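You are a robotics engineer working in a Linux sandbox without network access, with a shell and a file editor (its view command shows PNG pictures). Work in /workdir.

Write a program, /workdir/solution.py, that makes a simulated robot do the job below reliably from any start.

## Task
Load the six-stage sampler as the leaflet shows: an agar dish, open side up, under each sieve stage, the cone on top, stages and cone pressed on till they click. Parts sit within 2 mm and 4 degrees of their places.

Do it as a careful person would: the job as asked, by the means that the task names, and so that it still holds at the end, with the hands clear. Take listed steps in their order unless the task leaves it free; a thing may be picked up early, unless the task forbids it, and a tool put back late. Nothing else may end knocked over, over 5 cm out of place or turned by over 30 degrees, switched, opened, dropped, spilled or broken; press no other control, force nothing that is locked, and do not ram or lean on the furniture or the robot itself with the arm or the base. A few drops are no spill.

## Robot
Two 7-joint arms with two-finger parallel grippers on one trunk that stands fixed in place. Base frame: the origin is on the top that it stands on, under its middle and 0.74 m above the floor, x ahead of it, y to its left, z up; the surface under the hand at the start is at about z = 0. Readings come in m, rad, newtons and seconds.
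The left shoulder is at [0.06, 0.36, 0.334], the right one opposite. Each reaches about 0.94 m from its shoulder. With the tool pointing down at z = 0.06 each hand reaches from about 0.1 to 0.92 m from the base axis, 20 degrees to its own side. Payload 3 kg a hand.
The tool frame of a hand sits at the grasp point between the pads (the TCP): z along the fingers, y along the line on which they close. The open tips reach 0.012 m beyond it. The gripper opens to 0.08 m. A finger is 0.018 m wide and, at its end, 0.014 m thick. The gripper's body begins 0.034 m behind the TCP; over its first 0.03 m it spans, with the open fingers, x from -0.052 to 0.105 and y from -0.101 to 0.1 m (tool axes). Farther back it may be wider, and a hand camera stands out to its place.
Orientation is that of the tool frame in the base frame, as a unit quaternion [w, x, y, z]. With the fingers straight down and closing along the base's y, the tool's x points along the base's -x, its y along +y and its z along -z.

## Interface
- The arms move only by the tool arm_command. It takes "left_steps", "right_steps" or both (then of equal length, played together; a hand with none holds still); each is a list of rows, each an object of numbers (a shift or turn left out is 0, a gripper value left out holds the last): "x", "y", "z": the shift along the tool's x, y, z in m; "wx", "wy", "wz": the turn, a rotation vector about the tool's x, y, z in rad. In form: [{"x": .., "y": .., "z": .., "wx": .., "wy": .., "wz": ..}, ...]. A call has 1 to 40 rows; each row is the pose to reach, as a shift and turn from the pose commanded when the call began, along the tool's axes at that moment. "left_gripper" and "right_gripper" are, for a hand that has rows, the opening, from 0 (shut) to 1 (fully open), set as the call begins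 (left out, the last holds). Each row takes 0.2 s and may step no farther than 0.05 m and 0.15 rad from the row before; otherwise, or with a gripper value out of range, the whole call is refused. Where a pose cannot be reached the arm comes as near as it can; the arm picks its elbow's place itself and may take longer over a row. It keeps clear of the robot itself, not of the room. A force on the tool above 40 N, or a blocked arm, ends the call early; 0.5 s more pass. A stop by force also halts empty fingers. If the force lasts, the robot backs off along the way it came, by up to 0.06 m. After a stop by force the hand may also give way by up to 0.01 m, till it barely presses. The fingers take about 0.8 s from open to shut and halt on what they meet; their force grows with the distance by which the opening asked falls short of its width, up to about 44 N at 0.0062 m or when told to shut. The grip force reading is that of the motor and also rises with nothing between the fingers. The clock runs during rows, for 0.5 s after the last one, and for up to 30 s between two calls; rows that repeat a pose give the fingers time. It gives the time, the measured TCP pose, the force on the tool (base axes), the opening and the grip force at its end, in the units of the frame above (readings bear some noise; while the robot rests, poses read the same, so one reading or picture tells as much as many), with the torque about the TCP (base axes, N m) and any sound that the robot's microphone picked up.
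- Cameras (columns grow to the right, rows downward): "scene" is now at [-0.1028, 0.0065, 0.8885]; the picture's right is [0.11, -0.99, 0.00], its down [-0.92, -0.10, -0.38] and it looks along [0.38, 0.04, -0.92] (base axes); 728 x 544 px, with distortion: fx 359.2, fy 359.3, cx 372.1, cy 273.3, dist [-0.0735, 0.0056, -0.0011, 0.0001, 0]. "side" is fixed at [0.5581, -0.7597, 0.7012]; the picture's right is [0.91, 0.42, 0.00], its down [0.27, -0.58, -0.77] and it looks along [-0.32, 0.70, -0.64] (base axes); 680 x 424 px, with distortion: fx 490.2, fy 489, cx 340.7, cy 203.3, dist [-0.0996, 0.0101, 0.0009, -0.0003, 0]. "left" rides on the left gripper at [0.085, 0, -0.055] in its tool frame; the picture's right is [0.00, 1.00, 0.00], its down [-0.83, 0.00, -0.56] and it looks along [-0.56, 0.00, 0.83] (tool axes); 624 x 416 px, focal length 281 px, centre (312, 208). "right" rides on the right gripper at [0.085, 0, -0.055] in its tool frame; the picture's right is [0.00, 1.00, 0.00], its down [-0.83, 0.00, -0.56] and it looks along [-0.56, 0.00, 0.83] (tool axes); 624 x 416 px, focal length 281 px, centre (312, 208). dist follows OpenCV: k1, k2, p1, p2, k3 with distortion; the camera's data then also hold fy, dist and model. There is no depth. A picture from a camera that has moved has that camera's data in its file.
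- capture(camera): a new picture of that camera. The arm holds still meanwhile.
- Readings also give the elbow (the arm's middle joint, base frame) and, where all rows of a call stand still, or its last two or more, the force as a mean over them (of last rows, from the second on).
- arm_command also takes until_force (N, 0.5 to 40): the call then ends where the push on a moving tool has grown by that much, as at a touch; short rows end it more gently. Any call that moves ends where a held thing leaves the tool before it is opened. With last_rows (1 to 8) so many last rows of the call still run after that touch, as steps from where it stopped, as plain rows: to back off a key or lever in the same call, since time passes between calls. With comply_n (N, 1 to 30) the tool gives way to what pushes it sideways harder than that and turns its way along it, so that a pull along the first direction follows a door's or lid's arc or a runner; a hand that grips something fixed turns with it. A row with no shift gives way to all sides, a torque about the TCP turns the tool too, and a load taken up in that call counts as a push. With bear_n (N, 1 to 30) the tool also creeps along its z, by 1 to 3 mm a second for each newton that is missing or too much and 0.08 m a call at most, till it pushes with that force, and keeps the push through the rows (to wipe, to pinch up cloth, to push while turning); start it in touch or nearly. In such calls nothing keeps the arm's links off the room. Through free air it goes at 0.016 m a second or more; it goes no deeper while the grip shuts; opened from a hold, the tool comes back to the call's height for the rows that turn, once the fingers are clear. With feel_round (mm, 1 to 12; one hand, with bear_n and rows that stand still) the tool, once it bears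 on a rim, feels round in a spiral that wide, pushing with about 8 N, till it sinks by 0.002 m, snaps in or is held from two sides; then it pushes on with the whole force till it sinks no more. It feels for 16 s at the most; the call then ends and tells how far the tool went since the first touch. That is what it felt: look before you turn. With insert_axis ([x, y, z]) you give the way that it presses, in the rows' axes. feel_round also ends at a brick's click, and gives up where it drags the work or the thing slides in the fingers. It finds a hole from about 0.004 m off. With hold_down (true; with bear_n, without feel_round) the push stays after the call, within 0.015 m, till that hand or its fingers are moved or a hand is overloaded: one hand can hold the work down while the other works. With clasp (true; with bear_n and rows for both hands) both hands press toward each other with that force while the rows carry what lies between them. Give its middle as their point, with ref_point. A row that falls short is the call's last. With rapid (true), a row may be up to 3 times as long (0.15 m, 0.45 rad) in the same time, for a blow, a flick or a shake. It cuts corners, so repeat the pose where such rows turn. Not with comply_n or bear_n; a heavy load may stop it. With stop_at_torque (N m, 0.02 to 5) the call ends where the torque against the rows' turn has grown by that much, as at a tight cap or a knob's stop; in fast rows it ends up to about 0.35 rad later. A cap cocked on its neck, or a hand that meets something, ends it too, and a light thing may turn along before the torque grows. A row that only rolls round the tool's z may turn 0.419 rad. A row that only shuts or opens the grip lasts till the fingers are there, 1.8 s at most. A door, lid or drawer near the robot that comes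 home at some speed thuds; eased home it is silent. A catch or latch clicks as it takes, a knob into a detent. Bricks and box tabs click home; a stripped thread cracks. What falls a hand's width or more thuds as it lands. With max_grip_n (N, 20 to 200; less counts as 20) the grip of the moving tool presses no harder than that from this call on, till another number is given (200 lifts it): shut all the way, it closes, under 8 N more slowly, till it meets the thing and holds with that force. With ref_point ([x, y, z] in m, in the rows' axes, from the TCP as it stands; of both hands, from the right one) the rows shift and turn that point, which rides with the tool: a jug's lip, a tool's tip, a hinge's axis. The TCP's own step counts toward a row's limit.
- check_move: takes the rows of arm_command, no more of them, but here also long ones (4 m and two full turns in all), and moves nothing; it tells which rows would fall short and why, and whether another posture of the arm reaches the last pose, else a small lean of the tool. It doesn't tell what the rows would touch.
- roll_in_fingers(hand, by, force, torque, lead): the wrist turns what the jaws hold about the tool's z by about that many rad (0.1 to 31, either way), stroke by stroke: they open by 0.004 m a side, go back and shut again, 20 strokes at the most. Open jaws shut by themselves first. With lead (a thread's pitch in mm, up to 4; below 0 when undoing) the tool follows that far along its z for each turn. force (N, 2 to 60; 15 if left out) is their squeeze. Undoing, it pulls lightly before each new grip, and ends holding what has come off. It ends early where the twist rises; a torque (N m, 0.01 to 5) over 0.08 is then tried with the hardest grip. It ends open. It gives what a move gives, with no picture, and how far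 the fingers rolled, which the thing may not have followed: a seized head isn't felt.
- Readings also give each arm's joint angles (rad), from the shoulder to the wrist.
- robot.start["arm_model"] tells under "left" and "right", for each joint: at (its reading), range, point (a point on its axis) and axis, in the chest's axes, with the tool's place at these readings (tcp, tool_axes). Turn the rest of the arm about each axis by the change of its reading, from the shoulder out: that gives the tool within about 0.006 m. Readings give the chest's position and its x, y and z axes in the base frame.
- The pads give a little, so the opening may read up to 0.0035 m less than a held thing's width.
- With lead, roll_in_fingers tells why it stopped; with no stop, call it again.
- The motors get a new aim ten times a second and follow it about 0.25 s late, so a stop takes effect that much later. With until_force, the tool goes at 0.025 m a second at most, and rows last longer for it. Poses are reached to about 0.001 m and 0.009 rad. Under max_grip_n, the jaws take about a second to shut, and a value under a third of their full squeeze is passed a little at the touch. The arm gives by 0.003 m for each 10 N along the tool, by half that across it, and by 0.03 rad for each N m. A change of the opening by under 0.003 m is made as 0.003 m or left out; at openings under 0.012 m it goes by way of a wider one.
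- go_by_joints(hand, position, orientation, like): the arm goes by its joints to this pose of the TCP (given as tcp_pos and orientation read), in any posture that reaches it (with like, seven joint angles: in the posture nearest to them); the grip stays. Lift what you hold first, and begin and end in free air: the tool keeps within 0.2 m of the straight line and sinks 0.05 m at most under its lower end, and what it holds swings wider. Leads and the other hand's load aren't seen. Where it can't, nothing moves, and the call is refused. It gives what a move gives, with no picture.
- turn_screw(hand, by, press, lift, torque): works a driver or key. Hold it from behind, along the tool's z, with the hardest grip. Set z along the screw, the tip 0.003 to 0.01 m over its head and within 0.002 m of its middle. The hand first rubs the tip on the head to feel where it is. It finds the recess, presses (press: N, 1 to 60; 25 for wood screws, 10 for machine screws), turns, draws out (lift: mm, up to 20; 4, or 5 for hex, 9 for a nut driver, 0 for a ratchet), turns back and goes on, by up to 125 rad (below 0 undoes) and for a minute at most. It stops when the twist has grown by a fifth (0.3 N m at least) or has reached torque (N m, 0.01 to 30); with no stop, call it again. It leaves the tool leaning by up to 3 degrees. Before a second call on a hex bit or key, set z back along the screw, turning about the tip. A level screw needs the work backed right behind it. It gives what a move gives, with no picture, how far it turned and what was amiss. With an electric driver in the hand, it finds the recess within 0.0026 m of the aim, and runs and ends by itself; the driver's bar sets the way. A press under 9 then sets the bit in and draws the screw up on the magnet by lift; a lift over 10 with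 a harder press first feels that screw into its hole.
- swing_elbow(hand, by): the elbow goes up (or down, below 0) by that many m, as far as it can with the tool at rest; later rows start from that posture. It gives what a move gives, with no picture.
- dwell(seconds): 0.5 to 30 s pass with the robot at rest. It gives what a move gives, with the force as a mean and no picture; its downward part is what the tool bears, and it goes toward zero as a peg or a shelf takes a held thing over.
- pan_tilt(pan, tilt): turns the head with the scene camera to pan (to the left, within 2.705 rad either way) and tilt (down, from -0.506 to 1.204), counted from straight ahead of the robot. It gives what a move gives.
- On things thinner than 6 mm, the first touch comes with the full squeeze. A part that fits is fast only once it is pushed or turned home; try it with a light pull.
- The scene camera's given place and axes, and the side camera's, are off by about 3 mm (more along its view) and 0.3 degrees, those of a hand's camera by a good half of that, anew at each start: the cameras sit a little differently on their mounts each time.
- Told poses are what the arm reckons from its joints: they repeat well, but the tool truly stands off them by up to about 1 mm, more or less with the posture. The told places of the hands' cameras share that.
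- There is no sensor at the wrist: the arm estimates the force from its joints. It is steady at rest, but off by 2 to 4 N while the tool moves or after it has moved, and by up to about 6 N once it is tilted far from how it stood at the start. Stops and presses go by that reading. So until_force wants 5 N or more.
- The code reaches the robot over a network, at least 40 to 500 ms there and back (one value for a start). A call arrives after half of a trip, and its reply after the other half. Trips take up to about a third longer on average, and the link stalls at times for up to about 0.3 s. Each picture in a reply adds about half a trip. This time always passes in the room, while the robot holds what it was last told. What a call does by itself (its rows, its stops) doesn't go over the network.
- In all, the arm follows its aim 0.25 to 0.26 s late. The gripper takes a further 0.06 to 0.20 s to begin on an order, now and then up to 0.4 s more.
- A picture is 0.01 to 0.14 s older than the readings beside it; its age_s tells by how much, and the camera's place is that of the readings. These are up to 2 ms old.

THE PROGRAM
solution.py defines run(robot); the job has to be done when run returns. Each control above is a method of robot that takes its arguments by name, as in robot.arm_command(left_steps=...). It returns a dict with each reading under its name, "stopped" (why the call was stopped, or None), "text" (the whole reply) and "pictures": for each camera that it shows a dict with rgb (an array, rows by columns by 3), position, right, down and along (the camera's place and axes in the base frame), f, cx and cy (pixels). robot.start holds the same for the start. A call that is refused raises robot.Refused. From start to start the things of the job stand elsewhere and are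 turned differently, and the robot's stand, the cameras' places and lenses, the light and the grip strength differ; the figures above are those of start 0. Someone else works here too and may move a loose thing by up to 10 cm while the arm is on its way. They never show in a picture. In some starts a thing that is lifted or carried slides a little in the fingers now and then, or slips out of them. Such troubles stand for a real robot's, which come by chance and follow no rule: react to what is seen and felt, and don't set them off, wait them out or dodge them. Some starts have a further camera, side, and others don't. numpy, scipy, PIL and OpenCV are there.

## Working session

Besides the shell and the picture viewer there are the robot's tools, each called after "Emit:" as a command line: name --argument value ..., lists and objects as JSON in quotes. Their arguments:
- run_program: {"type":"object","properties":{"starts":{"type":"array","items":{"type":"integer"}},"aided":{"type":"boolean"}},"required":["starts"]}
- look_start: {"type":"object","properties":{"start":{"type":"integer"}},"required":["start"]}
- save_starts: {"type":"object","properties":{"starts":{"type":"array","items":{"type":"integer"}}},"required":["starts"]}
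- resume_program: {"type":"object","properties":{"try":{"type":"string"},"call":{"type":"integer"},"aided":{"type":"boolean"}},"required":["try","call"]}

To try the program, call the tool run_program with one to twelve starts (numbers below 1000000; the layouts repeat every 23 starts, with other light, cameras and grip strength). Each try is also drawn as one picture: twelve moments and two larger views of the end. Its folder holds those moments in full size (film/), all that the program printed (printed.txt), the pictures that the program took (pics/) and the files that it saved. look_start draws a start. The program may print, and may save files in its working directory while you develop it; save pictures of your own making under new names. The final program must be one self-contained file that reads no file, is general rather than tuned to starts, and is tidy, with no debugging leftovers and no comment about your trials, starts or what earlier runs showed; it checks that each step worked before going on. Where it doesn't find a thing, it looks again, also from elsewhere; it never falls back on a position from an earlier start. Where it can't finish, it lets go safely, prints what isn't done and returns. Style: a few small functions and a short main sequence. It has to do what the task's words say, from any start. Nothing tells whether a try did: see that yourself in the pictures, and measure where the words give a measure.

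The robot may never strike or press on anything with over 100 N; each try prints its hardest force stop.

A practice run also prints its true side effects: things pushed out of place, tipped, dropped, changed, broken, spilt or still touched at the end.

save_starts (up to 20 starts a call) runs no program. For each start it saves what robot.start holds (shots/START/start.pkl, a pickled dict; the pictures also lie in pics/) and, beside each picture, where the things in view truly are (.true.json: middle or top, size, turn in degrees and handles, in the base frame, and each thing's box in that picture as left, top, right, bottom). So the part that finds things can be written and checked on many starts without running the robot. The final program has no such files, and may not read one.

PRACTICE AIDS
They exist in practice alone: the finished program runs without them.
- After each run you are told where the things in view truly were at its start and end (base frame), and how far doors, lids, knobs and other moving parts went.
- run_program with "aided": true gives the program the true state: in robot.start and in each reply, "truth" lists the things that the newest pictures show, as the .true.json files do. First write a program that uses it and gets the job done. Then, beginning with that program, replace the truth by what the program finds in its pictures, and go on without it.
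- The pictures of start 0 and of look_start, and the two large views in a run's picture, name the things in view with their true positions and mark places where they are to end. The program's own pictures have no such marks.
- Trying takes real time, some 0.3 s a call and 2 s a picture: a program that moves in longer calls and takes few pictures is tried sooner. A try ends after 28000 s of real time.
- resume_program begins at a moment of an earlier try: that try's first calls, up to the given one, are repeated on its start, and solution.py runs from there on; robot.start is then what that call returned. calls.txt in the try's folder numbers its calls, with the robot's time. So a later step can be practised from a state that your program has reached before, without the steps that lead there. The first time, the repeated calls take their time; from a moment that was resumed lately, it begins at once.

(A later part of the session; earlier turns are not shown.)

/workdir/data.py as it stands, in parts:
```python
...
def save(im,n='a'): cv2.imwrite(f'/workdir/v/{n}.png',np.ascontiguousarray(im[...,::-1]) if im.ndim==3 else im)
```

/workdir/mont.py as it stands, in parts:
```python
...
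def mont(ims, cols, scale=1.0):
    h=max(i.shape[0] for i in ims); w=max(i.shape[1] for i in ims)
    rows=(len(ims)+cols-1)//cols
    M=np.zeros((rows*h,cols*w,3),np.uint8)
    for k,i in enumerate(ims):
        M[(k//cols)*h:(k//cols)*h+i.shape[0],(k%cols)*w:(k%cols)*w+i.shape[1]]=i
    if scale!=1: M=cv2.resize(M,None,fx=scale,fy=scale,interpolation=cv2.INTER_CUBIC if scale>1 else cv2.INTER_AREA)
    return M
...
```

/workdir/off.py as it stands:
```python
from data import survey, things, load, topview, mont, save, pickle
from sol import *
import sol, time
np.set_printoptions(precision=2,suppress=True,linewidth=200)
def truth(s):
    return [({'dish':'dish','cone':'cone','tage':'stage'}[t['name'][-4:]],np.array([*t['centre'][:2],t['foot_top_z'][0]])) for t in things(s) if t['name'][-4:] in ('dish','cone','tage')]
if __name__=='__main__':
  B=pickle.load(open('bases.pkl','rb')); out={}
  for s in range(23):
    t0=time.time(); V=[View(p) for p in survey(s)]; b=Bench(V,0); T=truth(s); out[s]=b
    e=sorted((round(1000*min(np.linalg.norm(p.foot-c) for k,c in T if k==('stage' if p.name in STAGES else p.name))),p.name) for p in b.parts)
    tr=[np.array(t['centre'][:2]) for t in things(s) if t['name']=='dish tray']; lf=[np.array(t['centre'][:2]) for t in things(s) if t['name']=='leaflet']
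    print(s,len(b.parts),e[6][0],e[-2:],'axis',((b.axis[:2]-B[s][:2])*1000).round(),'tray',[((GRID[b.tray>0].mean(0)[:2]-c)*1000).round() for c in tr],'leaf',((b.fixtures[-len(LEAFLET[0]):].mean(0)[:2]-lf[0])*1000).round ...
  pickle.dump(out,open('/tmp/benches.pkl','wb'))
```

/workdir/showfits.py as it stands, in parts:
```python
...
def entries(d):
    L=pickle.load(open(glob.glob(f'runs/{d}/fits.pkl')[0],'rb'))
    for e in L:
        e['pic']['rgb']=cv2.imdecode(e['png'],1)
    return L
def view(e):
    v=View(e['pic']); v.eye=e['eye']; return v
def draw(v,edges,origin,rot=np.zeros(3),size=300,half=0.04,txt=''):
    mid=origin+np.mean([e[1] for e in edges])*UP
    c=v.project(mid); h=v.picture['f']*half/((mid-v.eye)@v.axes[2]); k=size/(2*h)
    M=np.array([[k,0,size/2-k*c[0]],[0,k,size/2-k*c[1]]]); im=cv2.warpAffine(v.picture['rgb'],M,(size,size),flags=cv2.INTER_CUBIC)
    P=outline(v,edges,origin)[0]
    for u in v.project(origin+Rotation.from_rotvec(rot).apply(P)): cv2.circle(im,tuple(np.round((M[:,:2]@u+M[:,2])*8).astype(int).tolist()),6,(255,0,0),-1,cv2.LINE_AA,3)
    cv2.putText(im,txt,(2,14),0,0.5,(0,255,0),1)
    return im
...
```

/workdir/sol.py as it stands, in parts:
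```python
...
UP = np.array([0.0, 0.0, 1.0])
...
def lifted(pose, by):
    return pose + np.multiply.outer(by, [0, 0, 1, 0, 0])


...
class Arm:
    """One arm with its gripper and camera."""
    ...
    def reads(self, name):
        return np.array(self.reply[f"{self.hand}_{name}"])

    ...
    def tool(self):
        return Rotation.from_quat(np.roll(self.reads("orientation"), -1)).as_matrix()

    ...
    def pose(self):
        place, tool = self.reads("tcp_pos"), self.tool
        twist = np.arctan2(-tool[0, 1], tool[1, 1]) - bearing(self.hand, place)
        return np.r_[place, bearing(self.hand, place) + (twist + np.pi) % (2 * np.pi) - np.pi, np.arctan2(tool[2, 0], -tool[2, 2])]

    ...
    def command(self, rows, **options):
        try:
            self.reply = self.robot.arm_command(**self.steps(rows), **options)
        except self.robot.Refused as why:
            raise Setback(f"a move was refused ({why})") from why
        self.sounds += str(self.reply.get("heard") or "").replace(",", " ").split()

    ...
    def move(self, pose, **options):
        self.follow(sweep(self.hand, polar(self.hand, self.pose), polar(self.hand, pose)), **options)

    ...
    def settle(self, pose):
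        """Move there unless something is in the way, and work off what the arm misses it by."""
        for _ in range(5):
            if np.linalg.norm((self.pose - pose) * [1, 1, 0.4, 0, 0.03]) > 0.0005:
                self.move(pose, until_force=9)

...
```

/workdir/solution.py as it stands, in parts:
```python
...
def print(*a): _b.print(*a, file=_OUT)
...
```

```bash
cd /workdir && echo == 5; grep -v "fit calib" runs/014_start5/log.txt | cut -c1-170 | sed -n '1,24p'; echo == 6; cat runs/014_start6/log.txt | cut -c1-150 | sed -n '1,24p'; echo == 22; grep -n "cone" runs/014_start22/log.txt | cut -c1-150 | head -8; grep -B6 -A3 "left the tool" runs/014_start22/log.txt runs/014_start0/log.txt -h| cut -c1-150; echo == 9; tail -19 runs/014_start9/log.txt | cut -c1-130
```

```text
== 5
calibrate left mount [0.26 0.85 1.31] axis [303.12 191.95   0.  ]
  check right hand would fall short: row 22, 23, 24, 25 (row 22: the arm would meet the other arm; short by 0.0 m and 0.052 rad; no clear 
  check right hand would fall short: row 22, 23, 24, 25, 26, 27 (row 22: the arm would meet the other arm; short by 0.0 m and 0.087 rad; n
  check right hand would fall short: row 22, 23, 24, 25, 26, 27, 28 (row 22: the arm would meet the other arm; short by 0.0 m and 0.052 ra
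  check right hand would fall short: row 28 (row 28: the arm would meet the other arm; short by 0.013 m and 0.017 rad; no clear posture re
  check right hand would fall short: row 28 (row 28: the arm would meet the other arm; short by 0.013 m and 0.017 rad; no clear posture re
  check right hand would fall short: row 23, 24, 25, 26, 27, 28 (row 23: the arm would meet the other arm; short by 0.002 m and 0.07 rad; 
  check right hand would fall short: row 24, 25, 26, 27, 28, 29 (row 24: the arm would meet the other arm; short by 0.0 m and 0.105 rad; n
  check right hand would fall short: row 24, 25, 26, 27, 28, 29 (row 24: the arm would meet the other arm; short by 0.0 m and 0.087 rad; n
  check right hand would fall short: row 24, 25, 26, 27, 28, 29 (row 24: the arm would meet the other arm; short by 0.003 m and 0.157 rad;
  check right hand would fall short: row 20, 21, 22, 23, 24, 25, 26, 27, 28, 29 (row 20: the arm would meet the other arm; short by 0.001 
  check right hand would fall short: row 24, 25, 26, 27, 28, 29 (row 24: the arm would meet the other arm; short by 0.001 m and 0.157 rad;
  check right hand would fall short: row 17, 18, 19, 20, 21, 22, 23, 24, 25, 26, 27, 28, 29 (row 17: the arm would meet the other arm; sho
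calibrate right mount [-1.53  0.55  1.29] axis [303.44 192.14   0.  ]
plan_move dish [277.   317.78   0.  ] left twist -0.60 lean 0.45 to [303.12 191.95  34.  ]
  fit pick pic60 d[1.29 1.11 0.  ] turn 0.0 sc 1.94 true-fit [-0.29  0.1   0.  ] tilt 0
  c67 t80.4 left [278.8 318.8  20.9] F[ 1.8 -0.1 -0.9] o0.0391 q3 0.735  
  fit seen_hold pic71 d[-0.04  0.03  1.68] turn 0.7 sc 1.76 true-fit [ 0.92 -0.47 -1.66] tilt 0
  fit seen_hold pic71 d[-0.67  0.46  2.75] turn 0.7 sc 1.83 true-fit [ 1.54 -0.9  -2.73] tilt 0
  fit carry_out pic80 d[-0.07 -0.74  0.  ] turn 0.0 sc 1.71 true-fit [-0.05 -0.21  0.  ] tilt 0
plan_move black [437.86 404.58   0.  ] left twist -0.45 lean 0.15 to [303.12 191.95  34.  ]
  fit pick pic91 d[1.27 1.13 0.  ] turn 0.0 sc 2.15 true-fit [0.87 0.29 0.  ] tilt 0
  c94 t112.9 left [439.3 405.2  18.3] F[ 2.3 -0.6  0.2] o0.0547 q3 0.415  
  fit seen_hold pic98 d[-0.28  0.2   0.99] turn 0.3 sc 2.45 true-fit [ 1.25 -1.05 -0.78] tilt 0
== 6
  fit calibrate pic11 d[ 2.74 -0.21  0.  ] turn 0.0 sc 2.66 
  fit calibrate pic14 d[-1.   -0.94  0.  ] turn 0.0 sc 2.72 
  fit calibrate pic17 d[-0.25 -0.23  0.  ] turn 0.0 sc 2.65 
  fit calibrate pic20 d[1.2  1.11 0.  ] turn 0.0 sc 2.97 
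  fit calibrate pic23 d[-0.39  0.15  0.  ] turn 0.0 sc 2.59 
  fit calibrate pic26 d[-0.51 -0.46  0.  ] turn 0.0 sc 2.44 
calibrate left mount [-1.44  0.    0.78] axis [286.14 117.36   0.  ]
  fit calibrate pic31 d[ 1.19 -1.46  0.  ] turn 0.0 sc 2.51 
  fit calibrate pic34 d[-1.19  1.86  0.  ] turn 0.0 sc 2.43 
  fit calibrate pic37 d[0.43 0.02 0.  ] turn 0.0 sc 2.41 
  fit calibrate pic40 d[ 0.65 -1.76  0.  ] turn 0.0 sc 2.74 
  fit calibrate pic43 d[0.13 0.07 0.  ] turn 0.0 sc 2.27 
  fit calibrate pic46 d[-1.03  1.71  0.  ] turn 0.0 sc 2.21 
calibrate right mount [0.11 0.6  0.94] axis [284.62 117.49   0.  ]
plan_move dish [371.74  16.3    0.  ] left twist -0.00 lean 0.15 to [286.14 117.36  34.  ]
  fit pick pic57 d[ 0.39 -0.36  0.  ] turn 0.0 sc 1.61 true-fit [-1.13  0.06  0.  ] tilt 0
  c62 t115.1 left [372.7  15.6  19.9] F[ 1.3 -1.  -0.5] o0.0394 q3 0.283  
  fit seen_hold pic66 d[ 0.9  -0.97  0.03] turn 0.1 sc 1.66 true-fit [-1.39 -0.06 -0.12] tilt 0
  fit seen_hold pic66 d[ 0.89 -0.96  0.04] turn 0.0 sc 1.65 true-fit [-1.39 -0.07 -0.13] tilt 0
  fit carry_out pic75 d[-2.97  3.22  0.  ] turn 0.0 sc 1.58 true-fit [ 1.83 -3.58  0.  ] tilt 0
Another try with the dish part: it does not lie in its place.
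plan_move dish [285.38 117.42  36.  ] left twist -0.00 lean 0.15 to [286.14 117.36  34.  ]
  fit pick pic86 d[-3.01  3.75  0.  ] turn 0.0 sc 1.62 true-fit [ 2.64 -4.17 -2.  ] tilt 0
  c89 t155.7 left [283.  120.7  55.4] F[ 1.6 -0.3 -0.6] o0.039 q3 0.396  
== 22
111:plan_move cone [ 58.87 222.28   0.  ] NONE
113:plan_move cone [ 58.87 222.28   0.  ] NONE
116:plan_move cone [ 58.87 222.28   0.  ] NONE
129:plan_move cone [ 58.87 222.28   0.  ] NONE
131:plan_move cone [ 58.87 222.28   0.  ] NONE
134:plan_move cone [ 58.87 222.28   0.  ] NONE
180:plan_move cone [ 57.54 221.8    0.  ] NONE
181:plan_move cone [ 58.72 223.63   0.  ] NONE
  fit seen_hold pic68 d[-0.62  0.51 -0.19] turn 0.2 sc 1.65 true-fit [-0.38 -0.71 -0.21] tilt 0
  fit seen_hold pic68 d[-0.57  0.47 -0.23] turn 0.2 sc 1.65 true-fit [-0.43 -0.67 -0.17] tilt 0
  fit carry_out pic77 d[1.09 0.75 0.  ] turn 0.0 sc 1.36 true-fit [-1.4  -0.24  0.  ] tilt 0
plan_move black [386.4  302.47   0.  ] left twist -0.00 lean 0.15 to [224.31  -2.5   34.  ]
  fit pick pic88 d[0.26 0.58 0.  ] turn 0.0 sc 1.93 true-fit [ 0.34 -0.04  0.  ] tilt 0
  c91 t141.7 left [387.  303.   18.5] F[ 0.3 -1.1 -1.3] o0.0547 q3 -0.323  
  c94 t144.4 left [374.6 246.8  94.8] F[-1.4  1.6 -0.1] o0.0046 q3 -0.515 stopped in row 3 (left hand): the held thing left the tool; the commanded po
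Another try with the black part: it left the fingers.
plan_move black [224.09  -2.51  36.  ] right twist -0.15 lean 0.0 to [223.87  -2.51  34.  ]
Another try with the black part: it is not where it was looked for.
== 9
plan_move cone [165.9  206.33   0.  ] right twist 0.00 lean 0.0 to [268.94  52.84 178.  ]
  fit pick pic465 d[-0.51  0.22  0.  ] turn 0.0 sc 1.69 true-fit [ 0.62 -0.54  0.  ] tilt 0
  c472 t547.5 right [165.  206.8  46.3] F[-1.   0.3 -0.2] o0.0242 q3 0.545  
  fit seen_hold pic476 d[-0.14 -0.27  0.09] turn 0.1 sc 1.97 true-fit [ 0.84  0.27 -0.89] tilt 0
  fit seen_hold pic476 d[-0.14 -0.27  0.08] turn 0.1 sc 1.97 true-fit [ 0.84  0.27 -0.88] tilt 0
  c481 t558.4 right [269.4  52.7 225.6] F[-0.6  0.8  2.3] o0.0242 q3 0.763 stopped in row 5 (right hand): the force on the tool ch
  c483 t560.3 right [269.4  52.8 225.4] F[-1.5 -0.3 12.5] o0.0242 q3 0.763  
  c484 t561.2 right [269.4  53.2 224.6] F[-2.4 -0.1 15.7] o0.0242 q3 0.764  snap
  c485 t562.2 right [269.6  53.3 224.5] F[-2.9 -0.3 22.7] o0.0242 q3 0.764  
  c486 t563.1 right [269.6  53.4 224.5] F[-3.5 -0.5 25.5] o0.0242 q3 0.764  
  c487 t564.1 right [269.3  53.5 224.5] F[-1.8 -0.3 27. ] o0.0242 q3 0.764  
  c488 t565.1 right [269.3  53.7 224.5] F[-1.9 -0.9 29.8] o0.0242 q3 0.764  
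  c489 t566.0 right [269.3  53.7 224.4] F[-1.8 -0.7 29.5] o0.0242 q3 0.764  
  c490 t567.0 right [269.2  53.1 224.4] F[-1.3  2.4 23.3] o0.0242 q3 0.763  
  c491 t567.9 right [269.   53.2 224.5] F[-0.5  2.  18.7] o0.0242 q3 0.764  
  c492 t568.9 right [268.5  52.8 224.5] F[ 1.2  4.2 10.8] o0.0242 q3 0.763  
  c493 t569.8 right [268.9  52.6 224.5] F[0.1 5.  5.8] o0.0241 q3 0.761  
The sampler is loaded.
END [('c', 1, 0)] 13 [2. 1.]
```

```bash
cd /workdir && echo == 5; grep -v "fit calib\|check" runs/014_start5/log.txt | cut -c1-140 | sed -n '14,48p'; echo == 22; sed -n '178,200p' runs/014_start22/log.txt | grep -v check| cut -c1-140;  python - <<'E'
from showfits import *
L=[e for e in entries('014_start6') if e['pic']['n'] in (75,86)]+[e for e in entries('014_start6') if e['who']=='seen_hold'][3:4]
ims=[draw(view(e),e['edges'],e['out'][0],e['out'][1],400,0.035) for e in L]
save(mont(ims,3))
E
```

```text
== 5
  c100 t121.8 left [303.2 192.   53.6] F[-0.3  1.2  1.7] o0.0547 q3 0.878 stopped in row 5 (left hand): the force on the tool changed by as 
  c101 t122.8 left [303.2 192.   53.3] F[-3.7  2.8 14.4] o0.0547 q3 0.873  
  c102 t123.8 left [303.  192.5  52.6] F[-5.   5.4 30.4] o0.0547 q3 0.859  snap
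  c103 t124.9 left [303.  192.4  52.6] F[-3.3  6.5 26. ] o0.0547 q3 0.857  
  c104 t125.6 left [303.1 192.4  52.7] F[  5.1   0.6 -12.5] o0.0545 q3 0.86 stopped in row 1 (left hand): the force on the tool passed its l
  c105 t126.6 left [303.1 192.3  52.7] F[  3.2  -1.  -10.1] o0.0544 q3 0.859  
plan_move dish [185.88  68.91   0.  ] right twist 0.00 lean 0.0 to [303.44 192.14  58.  ]
  fit pick pic119 d[2.52 0.77 0.  ] turn 0.0 sc 1.88 true-fit [0.6  0.32 0.  ] tilt 0
  c124 t149.9 right [188.3  70.4  18.1] F[0.5 0.  0.7] o0.0392 q3 0.339  
  fit seen_hold pic128 d[ 0.64  1.45 -0.73] turn 1.4 sc 1.36 true-fit [-1.14 -1.25  0.73] tilt 0
  fit seen_hold pic128 d[ 1.19  2.69 -1.63] turn 2.3 sc 1.40 true-fit [-1.69 -2.49  1.63] tilt 0
  fit carry_out pic134 d[-0.46 -0.02  0.  ] turn 0.0 sc 1.74 true-fit [ 0.02 -0.12  0.  ] tilt 0
plan_move purple [414.73  88.19   0.  ] left twist -0.00 lean 0.15 to [303.12 191.95  58.  ]
  fit pick pic145 d[1.15 1.35 0.  ] turn 0.0 sc 1.68 true-fit [0.12 0.46 0.  ] tilt 0
  c148 t182.0 left [416.8  88.3  18.5] F[-1.   0.8 -0.7] o0.0545 q3 0.627  
  c149 t183.1 left [416.2  87.7  78. ] F[ 1.6 -0.7 -3.7] o0.0378 q3 0.813 stopped in row 2 (left hand): the held thing left the tool; the co
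Another try with the purple part: it left the fingers.
plan_move purple [303.28 192.05  60.  ] left twist -0.00 lean 0.15 to [303.12 191.95  58.  ]
Another try with the purple part: it is not where it was looked for.
plan_move purple [428.34  84.79   0.  ] left twist -0.00 lean 0.15 to [303.12 191.95  58.  ]
  fit pick pic178 d[1.95 2.21 0.  ] turn 0.0 sc 1.68 true-fit [0.71 0.   0.  ] tilt 0
  c182 t223.2 left [430.7  86.5  18.4] F[ 1.1  0.9 -1.9] o0.0545 q3 0.611  
  fit seen_hold pic186 d[-0.82  0.57  1.23] turn 0.3 sc 1.89 true-fit [ 1.29 -1.02 -1.32] tilt 0
  fit seen_hold pic186 d[-0.83  0.57  1.23] turn 0.3 sc 1.89 true-fit [ 1.3  -1.03 -1.32] tilt 0
  c191 t233.6 left [303.5 191.9  80.1] F[ 1.8  1.2 -2.7] o0.0545 q3 1.194 stopped in row 5 (left hand): the force on the tool changed by as 
  c193 t235.7 left [303.6 191.7  77.4] F[-6.1  5.7 14.9] o0.0545 q3 1.215  
  c194 t236.8 left [303.2 191.9  76.6] F[  5.4  -1.9 -13. ] o0.0545 q3 1.22 stopped in row 2 (left hand): the force on the tool passed its l
  c195 t237.8 left [303.3 192.   76.5] F[ 1.5  0.5 -1.4] o0.0545 q3 1.218 stopped in row 2 (left hand): the force on the tool passed its lim
  c196 t238.9 left [303.5 191.9  76.4] F[ 2.5 -0.3 -7.7] o0.0545 q3 1.223 stopped in row 2 (left hand): the force on the tool passed its lim
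  c197 t239.9 left [304.1 191.7  76.4] F[ 1.1  0.  -3.1] o0.0545 q3 1.222 stopped in row 2 (left hand): the force on the tool passed its lim
  c198 t241.2 left [304.2 191.4  76.1] F[ 2.7 -0.3 -2.5] o0.0545 q3 1.229 stopped in row 2 (left hand): the force on the tool passed its lim
  c199 t242.4 left [304.6 191.5  75.6] F[ 1.8  2.3 -3.5] o0.0547 q3 1.234 stopped in row 2 (left hand): the force on the tool passed its lim
  c200 t243.9 left [304.8 191.5  76.6] F[-1.   3.7  7.2] o0.0547 q3 1.23 stopped in row 2 (left hand): the force on the tool passed its limi
  c201 t244.9 left [304.3 191.7  75.9] F[ 1.8  2.1 -4.3] o0.0547 q3 1.232 stopped in row 2 (left hand): the force on the tool passed its lim
  c202 t246.2 left [304.7 191.7  76.7] F[ 2.1  1.7 -3.8] o0.0547 q3 1.23 stopped in row 2 (left hand): the force on the tool passed its limi
== 22
  c470 t548.6 left [187.3  19.  172.5] F[ 2.8 -5.8  3.5] o0.0542 q3 0.949  
  c471 t549.6 left [187.2  19.  172.5] F[ 2.8 -5.8  3.3] o0.0542 q3 0.949  
plan_move cone [ 57.54 221.8    0.  ] NONE
plan_move cone [ 58.72 223.63   0.  ] NONE
plan_move cone [ 58.72 223.63   0.  ] NONE
plan_move cone [ 58.72 223.63   0.  ] NONE
plan_move cone [ 58.72 223.63   0.  ] NONE
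plan_move cone [ 58.72 223.63   0.  ] NONE
plan_move cone [ 58.72 223.63   0.  ] NONE
plan_move cone [ 58.72 223.63   0.  ] NONE
plan_move cone [ 58.72 223.63   0.  ] NONE
plan_move cone [ 58.72 223.63   0.  ] NONE
plan_move cone [ 58.72 223.63   0.  ] NONE
plan_room for cone: None
plan_move cone [ 58.72 223.63   0.  ] NONE
plan_move cone [ 58.72 223.63   0.  ] NONE
plan_move cone [ 58.72 223.63   0.  ] NONE
plan_move cone [ 58.72 223.63   0.  ] NONE
plan_move cone [ 58.72 223.63   0.  ] NONE
plan_move cone [ 58.72 223.63   0.  ] NONE
plan_move cone [ 58.72 223.63   0.  ] NONE
plan_move cone [ 58.72 223.63   0.  ] NONE
plan_move cone [ 58.72 223.63   0.  ] NONE
```

View /workdir/v/a.png

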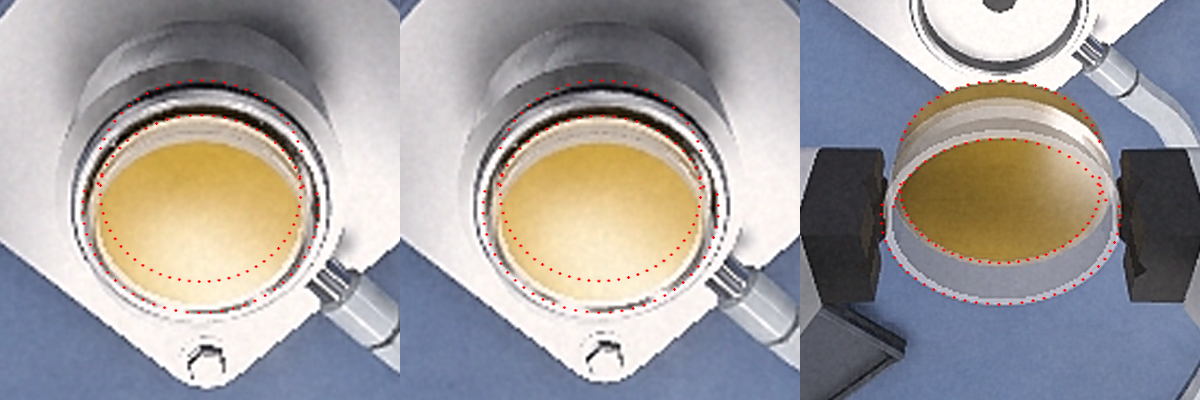

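```bash
cd /workdir && grep "^  c10[0-4] \|^  c19[14] " runs/014_start5/log.txt | cut -c75-520; grep "^  c\(19\|2[0-9]\)" runs/014_start5/log.txt | sed 's/stopped in \(row .\).*limit/STOP \1/' | awk '{print substr($0,1,95), $NF}' | sed -n '3,60p' | awk 'NR<4 || NR>22' | head -24; echo; grep -B3 -A1 "passed its" runs/014_start2/log.txt | cut -c1-150 | head -24
```

```text
stopped in row 5 (left hand): the force on the tool changed by as much as was asked; the commanded pose now lies on the row's line, as far along as the tool got 
 
 snap
 
6 stopped in row 1 (left hand): the force on the tool passed its limit at 51 N (the readings are from after the stop); the commanded pose is now the measured one 
stopped in row 5 (left hand): the force on the tool changed by as much as was asked; the commanded pose now lies on the row's line, as far along as the tool got 
2 stopped in row 2 (left hand): the force on the tool passed its limit at 43 N (the readings are from after the stop); the commanded pose is now the measured one snap, pop
  c194 t236.8 left [303.2 191.9  76.6] F[  5.4  -1.9 -13. ] o0.0545 q3 1.22 STOP row 2 at 43 N  pop
  c195 t237.8 left [303.3 192.   76.5] F[ 1.5  0.5 -1.4] o0.0545 q3 1.218 STOP row 2 at 54 N (t one
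  c196 t238.9 left [303.5 191.9  76.4] F[ 2.5 -0.3 -7.7] o0.0545 q3 1.223 STOP row 2 at 64 N (t one
  c220 t266.3 left [304.5 191.6  74.3] F[ 0.3 -0.7 -1.9] o0.0547 q3 1.265 STOP row 2 at 44 N (t one
  c221 t267.4 left [304.5 191.5  74.2] F[-2.1  2.2  3. ] o0.0547 q3 1.276 STOP row 2 at 56 N (t one
  c222 t268.5 left [304.4 191.6  74. ] F[-0.1  0.7 -3.2] o0.0547 q3 1.276 STOP row 2 at 50 N (t pop
  c223 t269.7 left [304.4 191.6  73.9] F[-3.6  3.2 -0.4] o0.0547 q3 1.276 STOP row 2 at 50 N (t snap
  c224 t270.7 left [304.4 191.6  73.9] F[-11.    7.6  30.3] o0.0547 q3 1.276   1.276
  c225 t271.7 left [304.3 191.5  73.7] F[-6.2  6.2 29.5] o0.0547 q3 1.274   1.274
  c226 t273.2 left [303.7 191.3  75.9] F[ 5.8 -0.4 -3.1] o0.0547 q3 1.295  pop pop
  c228 t275.3 left [304.2 191.4  73.7] F[6.2 1.6 2.5] o0.0547 q3 1.293  snap snap
  c229 t276.5 left [304.2 191.6  73.5] F[1.4 1.9 2.7] o0.0547 q3 1.292 STOP row 2 at 51 N (the  pop
  c230 t277.5 left [304.3 191.4  73.5] F[ 3.4  1.4 -1.1] o0.0547 q3 1.295 STOP row 2 at 45 N (t snap
  c231 t278.8 left [305.1 190.9  74.5] F[0.7 1.7 3.9] o0.0547 q3 1.302 STOP row 2 at 49 N (the  pop
  c233 t280.9 left [304.8 191.3  73.3] F[ 2.3 -0.5 -1.8] o0.0545 q3 1.309 STOP row 2 at 50 N (t snap
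  c234 t282.0 left [304.4 191.5  73.1] F[ 1.6 -0.6 -4.2] o0.0545 q3 1.309 STOP row 2 at 51 N (t one
  c235 t283.0 left [304.4 191.6  73.1] F[ 1.6 -0.8 -2.1] o0.0545 q3 1.309 STOP row 2 at 48 N (t one
  c236 t284.2 left [305.  191.2  72.9] F[ 1.9  1.2 -3.4] o0.0545 q3 1.302 STOP row 2 at 49 N (t one
  c237 t285.6 left [305.  191.1  73.8] F[-0.6  2.8  6.8] o0.0545 q3 1.318 STOP row 2 at 51 N (t snap
  c238 t286.8 left [304.1 191.7  73.6] F[2.  0.2 9.4] o0.0545 q3 1.344   1.344
  c239 t287.8 left [304.9 191.2  73.8] F[-0.4  1.4  7.4] o0.0545 q3 1.337 STOP row 2 at 44 N (t one
  c240 t288.9 left [305.3 190.9  73.7] F[-1.1  1.3  6.3] o0.0545 q3 1.33 STOP row 2 at 43 N (th pop
  c241 t290.1 left [304.6 191.2  72.6] F[1.  1.  2.8] o0.0545 q3 1.314 STOP row 2 at 47 N (the  snap
  c242 t291.2 left [304.7 191.1  72.3] F[-4.4  1.2 -6.9] o0.0545 q3 1.306 STOP row 2 at 51 N (t snap

  check left hand would fall short: row 17, 18, 19 (row 17: the arm would meet the robot's body; short by 0.016 m and 0.017 rad; no clear 
plan_move purple [126.86 246.86   0.  ] left twist -0.00 lean 0.92 to [247.76 166.02  58.  ]
  fit pick pic233 d[0.06 3.38 0.  ] turn 0.0 sc 1.29 true-fit [ 1.08 -1.24  0.  ] tilt 0
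  c235 t243.7 left [128.4 247.9  29. ] F[-2.1  1.4  0.2] o0.0595 q3 0.585 stopped in row 2 (left hand): the force on the tool passed its limit at 40 N
Another try with the purple part: the left arm did not arrive (stopped in row 2 (left hand): the force on the tool passed its limit at 40 N (the readi
  check left hand would fall short: row 18, 19 (row 18: the arm would meet the robot's body; short by 0.027 m and 0.105 rad; no clear post
--
  check left hand would fall short: row 19 (row 19: the arm would meet the robot's body; short by 0.029 m and 0.0 rad; no clear posture re
plan_move purple [125.36 247.52   0.  ] left twist -0.00 lean 0.92 to [247.76 166.02  58.  ]
  fit pick pic416 d[1.1  2.32 0.  ] turn 0.0 sc 1.34 true-fit [ 1.54 -0.84  0.  ] tilt 0
  c418 t362.0 left [127.5 247.6  29.2] F[-0.9  2.3  0. ] o0.0595 q3 0.665 stopped in row 2 (left hand): the force on the tool passed its limit at 40 N
Another try with the purple part: the left arm did not arrive (stopped in row 2 (left hand): the force on the tool passed its limit at 40 N (the readi
  check left hand would fall short: row 17, 18, 19 (row 17: the arm would meet the robot's body; short by 0.005 m and 0.017 rad; no clear 
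--
  check left hand would fall short: row 19 (row 19: the arm would meet the robot's body; short by 0.029 m and 0.0 rad; no clear posture re
plan_move purple [125.39 247.5    0.  ] left twist -0.00 lean 0.92 to [247.76 166.02  58.  ]
  fit pick pic662 d[1.35 2.34 0.  ] turn 0.0 sc 1.34 true-fit [ 1.27 -0.85  0.  ] tilt 0
  c664 t575.5 left [127.3 247.2  28.4] F[-2.8  1.3  1.4] o0.0595 q3 0.796 stopped in row 2 (left hand): the force on the tool passed its limit at 65 N
Another try with the purple part: the left arm did not arrive (stopped in row 2 (left hand): the force on the tool passed its limit at 65 N (the readi
  check left hand would fall short: row 18, 19 (row 18: the arm would meet the robot's body; short by 0.027 m and 0.105 rad; no clear post
--
  check left hand would fall short: row 19 (row 19: the arm would meet the robot's body; short by 0.029 m and 0.0 rad; no clear posture re
plan_move purple [125.29 247.61   0.  ] left twist -0.00 lean 0.92 to [247.76 166.02  58.  ]
  fit pick pic761 d[2.4  1.26 0.  ] turn 0.0 sc 1.31 true-fit [0.31 0.13 0.  ] tilt 0
```

```bash
cd /workdir && cat > exp1.py <<'E'

np.set_printoptions(precision=1, suppress=True, linewidth=200)
def show(arm, tag=''):
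    r = arm.reply
    print(tag, r['time_s'], arm.pose[:3] * 1000, arm.reads('wrist_force'), r['left_joint angles'][2], r.get('heard') or '', (r['stopped'] or '')[11:18]+(r['stopped'] or '')[52:80])
def run(robot):
    arm = Arm(robot, 'left')
    show(arm); print(arm.reply['left_joint angles'])
    down = arm.tool.T @ -UP * 0.001
    for k in range(10):
        arm.command(np.outer([0.25,0.5,0.75,1], down), until_force=20); show(arm,'d')
        if arm.reads('wrist_force')[2] > 27: break
    for k in range(4):
        arm.command(np.zeros((1,3))); show(arm,'0')
    for k in range(10):
        arm.command(np.outer([0.25,0.5,0.75,1], -down)); show(arm,'u')
        if arm.reads('wrist_force')[2] < 4: break
    arm.command(np.zeros((12,3)), bear_n=28); show(arm,'bear')
    arm.command(np.zeros((2,3))); show(arm,'0')
    arm.command(np.zeros((12,3)), bear_n=28, comply_n=2); show(arm,'bear comply')
    arm.command(np.zeros((2,3))); show(arm,'0')
E
cat sol.py exp1.py > solution.py
```

```text
(no output)
```

Emit:
resume_program --try "014_start5" --call 191

```text
start 5: the program ran to its end; ended at 258 s after 19 calls; force stops 5, the hardest at 109 N; side effects: as stage5 is still touched; picture: runs/015_start5/film.png
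truly, at the start (base frame, m): small agar dish middle [0.278, 0.319, 0.007], turned -110.0 degrees; small agar dish middle [0.383, -0.008, 0.011], turned 177.0 degrees; small agar dish middle [0.189, 0.07, 0.007], turned 49.0 degrees; small agar dish middle [0.515, 0.044, 0.007], turned -38.0 degrees; small agar dish middle [0.621, -0.028, 0.007], turned 123.0 degrees; small agar dish middle [0.505, -0.033, 0.007], turned -176.0 degrees; sieve stage middle [0.44, 0.406, 0.015], turned -22.0 degrees; sieve stage middle [0.416, 0.09, 0.015], turned 1.0 degrees; sieve stage middle [0.474, 0.569, 0.015], turned 126.0 degrees; sieve stage middle [0.245, 0.619, 0.015], turned 18.0 degrees; sieve stage middle [0.338, 0.509, 0.015], turned -154.0 degrees; sieve stage middle [0.257, 0.405, 0.015], turned -155.0 degrees; inlet cone middle [0.497, 0.287, 0.026], turned -109.0 degrees; leaflet middle [0.669, 0.293, 0.133], turned -92.0 degrees; dish tray middle [0.35, -0.111, 0.005], turned -98.0 degrees
truly, at the end (base frame, m): small agar dish middle [0.303, 0.191, 0.041], turned -98.0 degrees; small agar dish middle [0.383, -0.008, 0.011], turned 177.0 degrees; small agar dish middle [0.515, 0.044, 0.007], turned -38.0 degrees; small agar dish middle [0.621, -0.028, 0.007], turned 123.0 degrees; small agar dish middle [0.505, -0.033, 0.007], turned -176.0 degrees; sieve stage middle [0.304, 0.192, 0.05], turned -39.0 degrees; sieve stage middle [0.304, 0.192, 0.074], turned -1.0 degrees; sieve stage middle [0.474, 0.569, 0.015], turned 126.0 degrees; sieve stage middle [0.245, 0.619, 0.015], turned 18.0 degrees; sieve stage middle [0.338, 0.509, 0.015], turned -154.0 degrees; sieve stage middle [0.257, 0.405, 0.015], turned -155.0 degrees; inlet cone middle [0.497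, 0.287, 0.026], turned -109.0 degrees; dish tray middle [0.35, -0.111, 0.005], turned -98.0 degrees; leaflet middle [0.669, 0.293, 0.133], turned -92.0 degrees
 233.6 [303.3 191.8  80.4] [ 1.8  1.2 -2.7] 1.194  row 5 (changed by as much as was as
[-0.517, -0.086, 1.194, 2.943, 0.237, 0.389, -0.161]
d 235.0 [303.3 191.7  80.5] [ 1.5  1.2 -2.5] 1.194  
d 236.5 [303.3 191.7  79.2] [ 2.2  1.1 -1.6] 1.201  
d 237.9 [303.2 191.9  78.1] [ 2.6  1.1 -1.7] 1.206  
d 239.3 [303.6 191.8  77.6] [-1.   3.5  7.2] 1.213  
d 241.1 [304.1 191.7  77.5] [-0.5  2.9  9.2] 1.218 snap, pop row 4 (changed by as much as was as
d 242.8 [303.9 191.6  76.7] [ 2.2  2.5 -3.2] 1.225  row 4 (changed by as much as was as
d 243.9 [303.7 191.9  76.6] [-0.6  5.5  1.1] 1.225 snap row 3 (passed its limit at 58 N (th
d 245.3 [304.1 191.5  77.6] [-2.2  3.6  7.3] 1.222 pop 
d 246.8 [303.8 191.8  77. ] [-0.3  1.6  2. ] 1.222 snap row 4 (passed its limit at 48 N (th
d 248.4 [303.8 191.8  77.1] [0.  2.5 1.7] 1.222  row 4 (changed by as much as was as
0 249.2 [303.8 191.8  77.1] [-0.2  2.6  1.6] 1.222  
0 250.1 [303.8 191.8  77.1] [-0.5  2.6  1.7] 1.222  
0 250.9 [303.8 191.8  77.1] [-0.5  2.6  1.8] 1.222  
0 251.7 [303.8 191.8  77.1] [-0.5  2.6  2. ] 1.222  
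u 253.1 [304.  191.6  78.1] [ 1.9  3.1 -0.5] 1.216 pop 
bear 254.4 [305.2 190.8  77.9] [0.4 3.  1.4] 1.22 pop row 2 (passed its limit at 109 N (t
0 255.5 [304.1 191.7  79.9] [ 1.8  1.1 -2.6] 1.208  
bear comply 256.5 [305.2 190.9  78.1] [1.2 1.1 4. ] 1.222 snap row 2 (passed its limit at 75 N (th
0 257.6 [305.1 190.9  78.1] [1.4 1.2 3.7] 1.222
```

```bash
cd /workdir && cat > exp1.py <<'E'

np.set_printoptions(precision=1, suppress=True, linewidth=200)
def show(arm, tag=''):
    r = arm.reply
    print(tag, arm.pose[:3] * 1000, arm.reads('wrist_force'), r['left_joint angles'][:4], r.get('heard') or '', (r['stopped'] or '')[11:18]+(r['stopped'] or '')[52:80])
def run(robot):
    arm = Arm(robot, 'left')
    p = arm.pose
    arm.move(lifted(p, 0.08)); show(arm)
    q = list(arm.reply['left_joint angles']); q[0] += q[2]; q[2] = 0; q[4] = 0
    arm.reply = robot.go_by_joints(hand='left', position=list(arm.reply['left_tcp_pos']), orientation=list(arm.reply['left_orientation']), like=q); show(arm, 'j')
    arm.settle(lifted(p, 0.008)); arm.settle(p); show(arm)
    down = arm.tool.T @ -UP * 0.001
    for k in range(14):
        arm.command(np.outer([0.25,0.5,0.75,1], down), until_force=8); show(arm,'d')
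        if arm.reads('wrist_force')[2] > 24: break
E
cat sol.py exp1.py > solution.py
```

```text
(no output)
```

Emit:
resume_program --try "014_start5" --call 191

```text
start 5: the program ran to its end; ended at 263 s after 19 calls; force stops 0; side effects: as stage5 is still touched; picture: runs/016_start5/film.png
truly, at the start (base frame, m): small agar dish middle [0.278, 0.319, 0.007], turned -110.0 degrees; small agar dish middle [0.383, -0.008, 0.011], turned 177.0 degrees; small agar dish middle [0.189, 0.07, 0.007], turned 49.0 degrees; small agar dish middle [0.515, 0.044, 0.007], turned -38.0 degrees; small agar dish middle [0.621, -0.028, 0.007], turned 123.0 degrees; small agar dish middle [0.505, -0.033, 0.007], turned -176.0 degrees; sieve stage middle [0.44, 0.406, 0.015], turned -22.0 degrees; sieve stage middle [0.416, 0.09, 0.015], turned 1.0 degrees; sieve stage middle [0.474, 0.569, 0.015], turned 126.0 degrees; sieve stage middle [0.245, 0.619, 0.015], turned 18.0 degrees; sieve stage middle [0.338, 0.509, 0.015], turned -154.0 degrees; sieve stage middle [0.257, 0.405, 0.015], turned -155.0 degrees; inlet cone middle [0.497, 0.287, 0.026], turned -109.0 degrees; leaflet middle [0.669, 0.293, 0.133], turned -92.0 degrees; dish tray middle [0.35, -0.111, 0.005], turned -98.0 degrees
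truly, at the end (base frame, m): small agar dish middle [0.383, -0.008, 0.011], turned 177.0 degrees; small agar dish middle [0.515, 0.044, 0.007], turned -38.0 degrees; small agar dish middle [0.621, -0.028, 0.007], turned 123.0 degrees; small agar dish middle [0.505, -0.033, 0.007], turned -176.0 degrees; sieve stage middle [0.303, 0.192, 0.049], turned -38.0 degrees; sieve stage middle [0.303, 0.192, 0.073], turned 0.0 degrees; sieve stage middle [0.474, 0.569, 0.015], turned 126.0 degrees; sieve stage middle [0.245, 0.619, 0.015], turned 18.0 degrees; sieve stage middle [0.338, 0.509, 0.015], turned -154.0 degrees; sieve stage middle [0.257, 0.405, 0.015], turned -155.0 degrees; inlet cone middle [0.497, 0.287, 0.026], turned -109.0 degrees; dish tray middle [0.35, -0.111, 0.005], turned -98.0 degrees; leaflet middle [0.669, 0.293, 0.133], turned -92.0 degrees
 [303.8 191.2 160.8] [ 0.9 -0.6 -3.7] [-0.154, -0.517, 0.892, 2.913]  
j [304.  190.9 161.2] [ 2.4 -0.8 -0.1] [0.414, -0.372, 0.225, 2.939]  
 [303.2 192.1  80.1] [ 6.9 -0.1 -4.8] [0.36, -0.038, 0.253, 2.948]  
d [303.1 192.2  79.9] [ 5.9  0.7 -3. ] [0.36, -0.037, 0.253, 2.948]  
d [303.2 192.   78.9] [ 5.   1.4 -0.8] [0.36, -0.031, 0.253, 2.944]  
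d [303.2 192.   78.4] [ 4.9  1.2 -0.3] [0.358, -0.028, 0.253, 2.944]  
d [303.2 192.1  78.1] [5.  1.5 0.8] [0.358, -0.026, 0.253, 2.944]  
d [303.2 192.   77.9] [4.2 2.  4. ] [0.358, -0.026, 0.253, 2.944]  
d [303.2 192.   77.9] [3.2 2.3 7.7] [0.358, -0.024, 0.253, 2.944]  
d [303.3 191.9  77.8] [ 2.3  3.  11. ] [0.358, -0.024, 0.253, 2.943]  
d [303.4 191.8  77.7] [ 1.5  3.8 14.3] [0.358, -0.023, 0.253, 2.943]  
d [303.5 191.9  76.4] [ 3.2 -0.7 -1. ] [0.356, -0.021, 0.251, 2.944] snap row 4 (changed by as much as was as
d [303.5 191.9  76.4] [ 5.3 -0.3  0.3] [0.356, -0.021, 0.251, 2.944]  
d [303.5 191.9  76.4] [4.2 0.3 3.6] [0.358, -0.021, 0.251, 2.944]  
d [303.5 191.9  76.4] [3.1 0.8 7.1] [0.358, -0.021, 0.251, 2.944]  
d [303.5 191.9  76.4] [ 2.2  1.6 10.7] [0.358, -0.021, 0.251, 2.944]  
d [303.5 191.9  76.4] [ 1.1  2.  14.1] [0.358, -0.021, 0.251, 2.944]
```

```bash
cd /workdir && for s in 0 2 22; do echo == $s; grep check runs/014_start$s/log.txt | sed 's/row [0-9, ]*(row [0-9]*://; s/short by.*rad;//' | cut -c1-85 | sort | uniq -c | sort -rn | head -6; done; grep -v "NONE\|check" runs/014_start22/log.txt | grep -A12 "plan_room for cone" | cut -c1-150 | head -22; grep -A3 "pic233" runs/014_start2/log.txt | cut -c1-100; python - <<'E'
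from showfits import *
a=[e for e in entries('014_start2') if e['pic']['n']==233][0]['pic']['rgb']
L=entries('014_start22'); 
b=cv2.imread('runs/014_start22/film.png')[600:,:640,::-1]
save(mont([a,L[-1]['pic']['rgb'],b,cv2.imread('runs/014_start2/film.png')[600:,:640,::-1]],2))
E
```

```text
== 0
     25   check left hand would fall short:  the arm would meet the robot's body;  no clear 
      1   check left hand would fall short:  the arm would meet the other arm; short by 0.005
== 2
    240   check right hand would fall short:  the arm would meet the robot's body;  no clear 
    217   check left hand would fall short:  the arm would meet the robot's body;  no clear 
    161   check left hand would fall short:  the arm would meet the robot's body;  no clear p
     14   check left hand would fall short:  the arm would meet the robot's body;  another po
      8   check right hand would fall short:  the arm would meet the other arm;  no clea
      5   check right hand would fall short:  the arm would meet the other arm; short by 0.00
== 22
     10   check left hand would fall short:  the arm would meet the robot's body;  no clear 
      8   check left hand would fall short:  the arm would meet the robot's body;  no clear p
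      6   check right hand would fall short:  the arm would meet the other arm;  ano
      2   check right hand would fall short:  the arm would meet the other arm;  another post
      2   check right hand would fall short:  the arm would meet the other arm;  another
      1   check right hand would fall short:  the arm would meet the other arm;  another pos
plan_room for cone: None
plan_room for cone: None
plan_room for cone: None
plan_move cone [ 58.72 223.63   0.  ] left twist 0.15 lean 0.82 to [186.58  21.22 178.  ]
  fit pick pic566 d[1.91 0.22 0.  ] turn 0.0 sc 1.63 true-fit [-0.63  0.14  0.  ] tilt 0
  c569 t625.7 left [ 60.7 221.3  49.2] F[-0.5 -0.8  1.5] o0.024 q3 0.976  
Another try with the cone part: the left arm has no clear way.
plan_move cone [ 194.73 -127.9     4.  ] left twist -0.00 lean 0.15 to [186.58  21.22 178.  ]
Another try with the cone part: it is not where it was looked for.
plan_move cone [ 194.78 -127.98    4.  ] left twist -0.00 lean 0.15 to [186.58  21.22 178.  ]
Another try with the cone part: it is not where it was looked for.
plan_move cone [ 194.85 -127.9     4.  ] left twist -0.00 lean 0.15 to [186.58  21.22 178.  ]
Another try with the cone part: it is not where it was looked for.
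plan_move cone [ 194.98 -127.88    4.  ] left twist -0.00 lean 0.15 to [186.58  21.22 178.  ]
Another try with the cone part: it is not where it was looked for.
  fit pick pic233 d[0.06 3.38 0.  ] turn 0.0 sc 1.29 true-fit [ 1.08 -1.24  0.  ] tilt 0
  c235 t243.7 left [128.4 247.9  29. ] F[-2.1  1.4  0.2] o0.0595 q3 0.585 stopped in row 2 (left han
Another try with the purple part: the left arm did not arrive (stopped in row 2 (left hand): the for
  check left hand would fall short: row 18, 19 (row 18: the arm would meet the robot's body; short b
```

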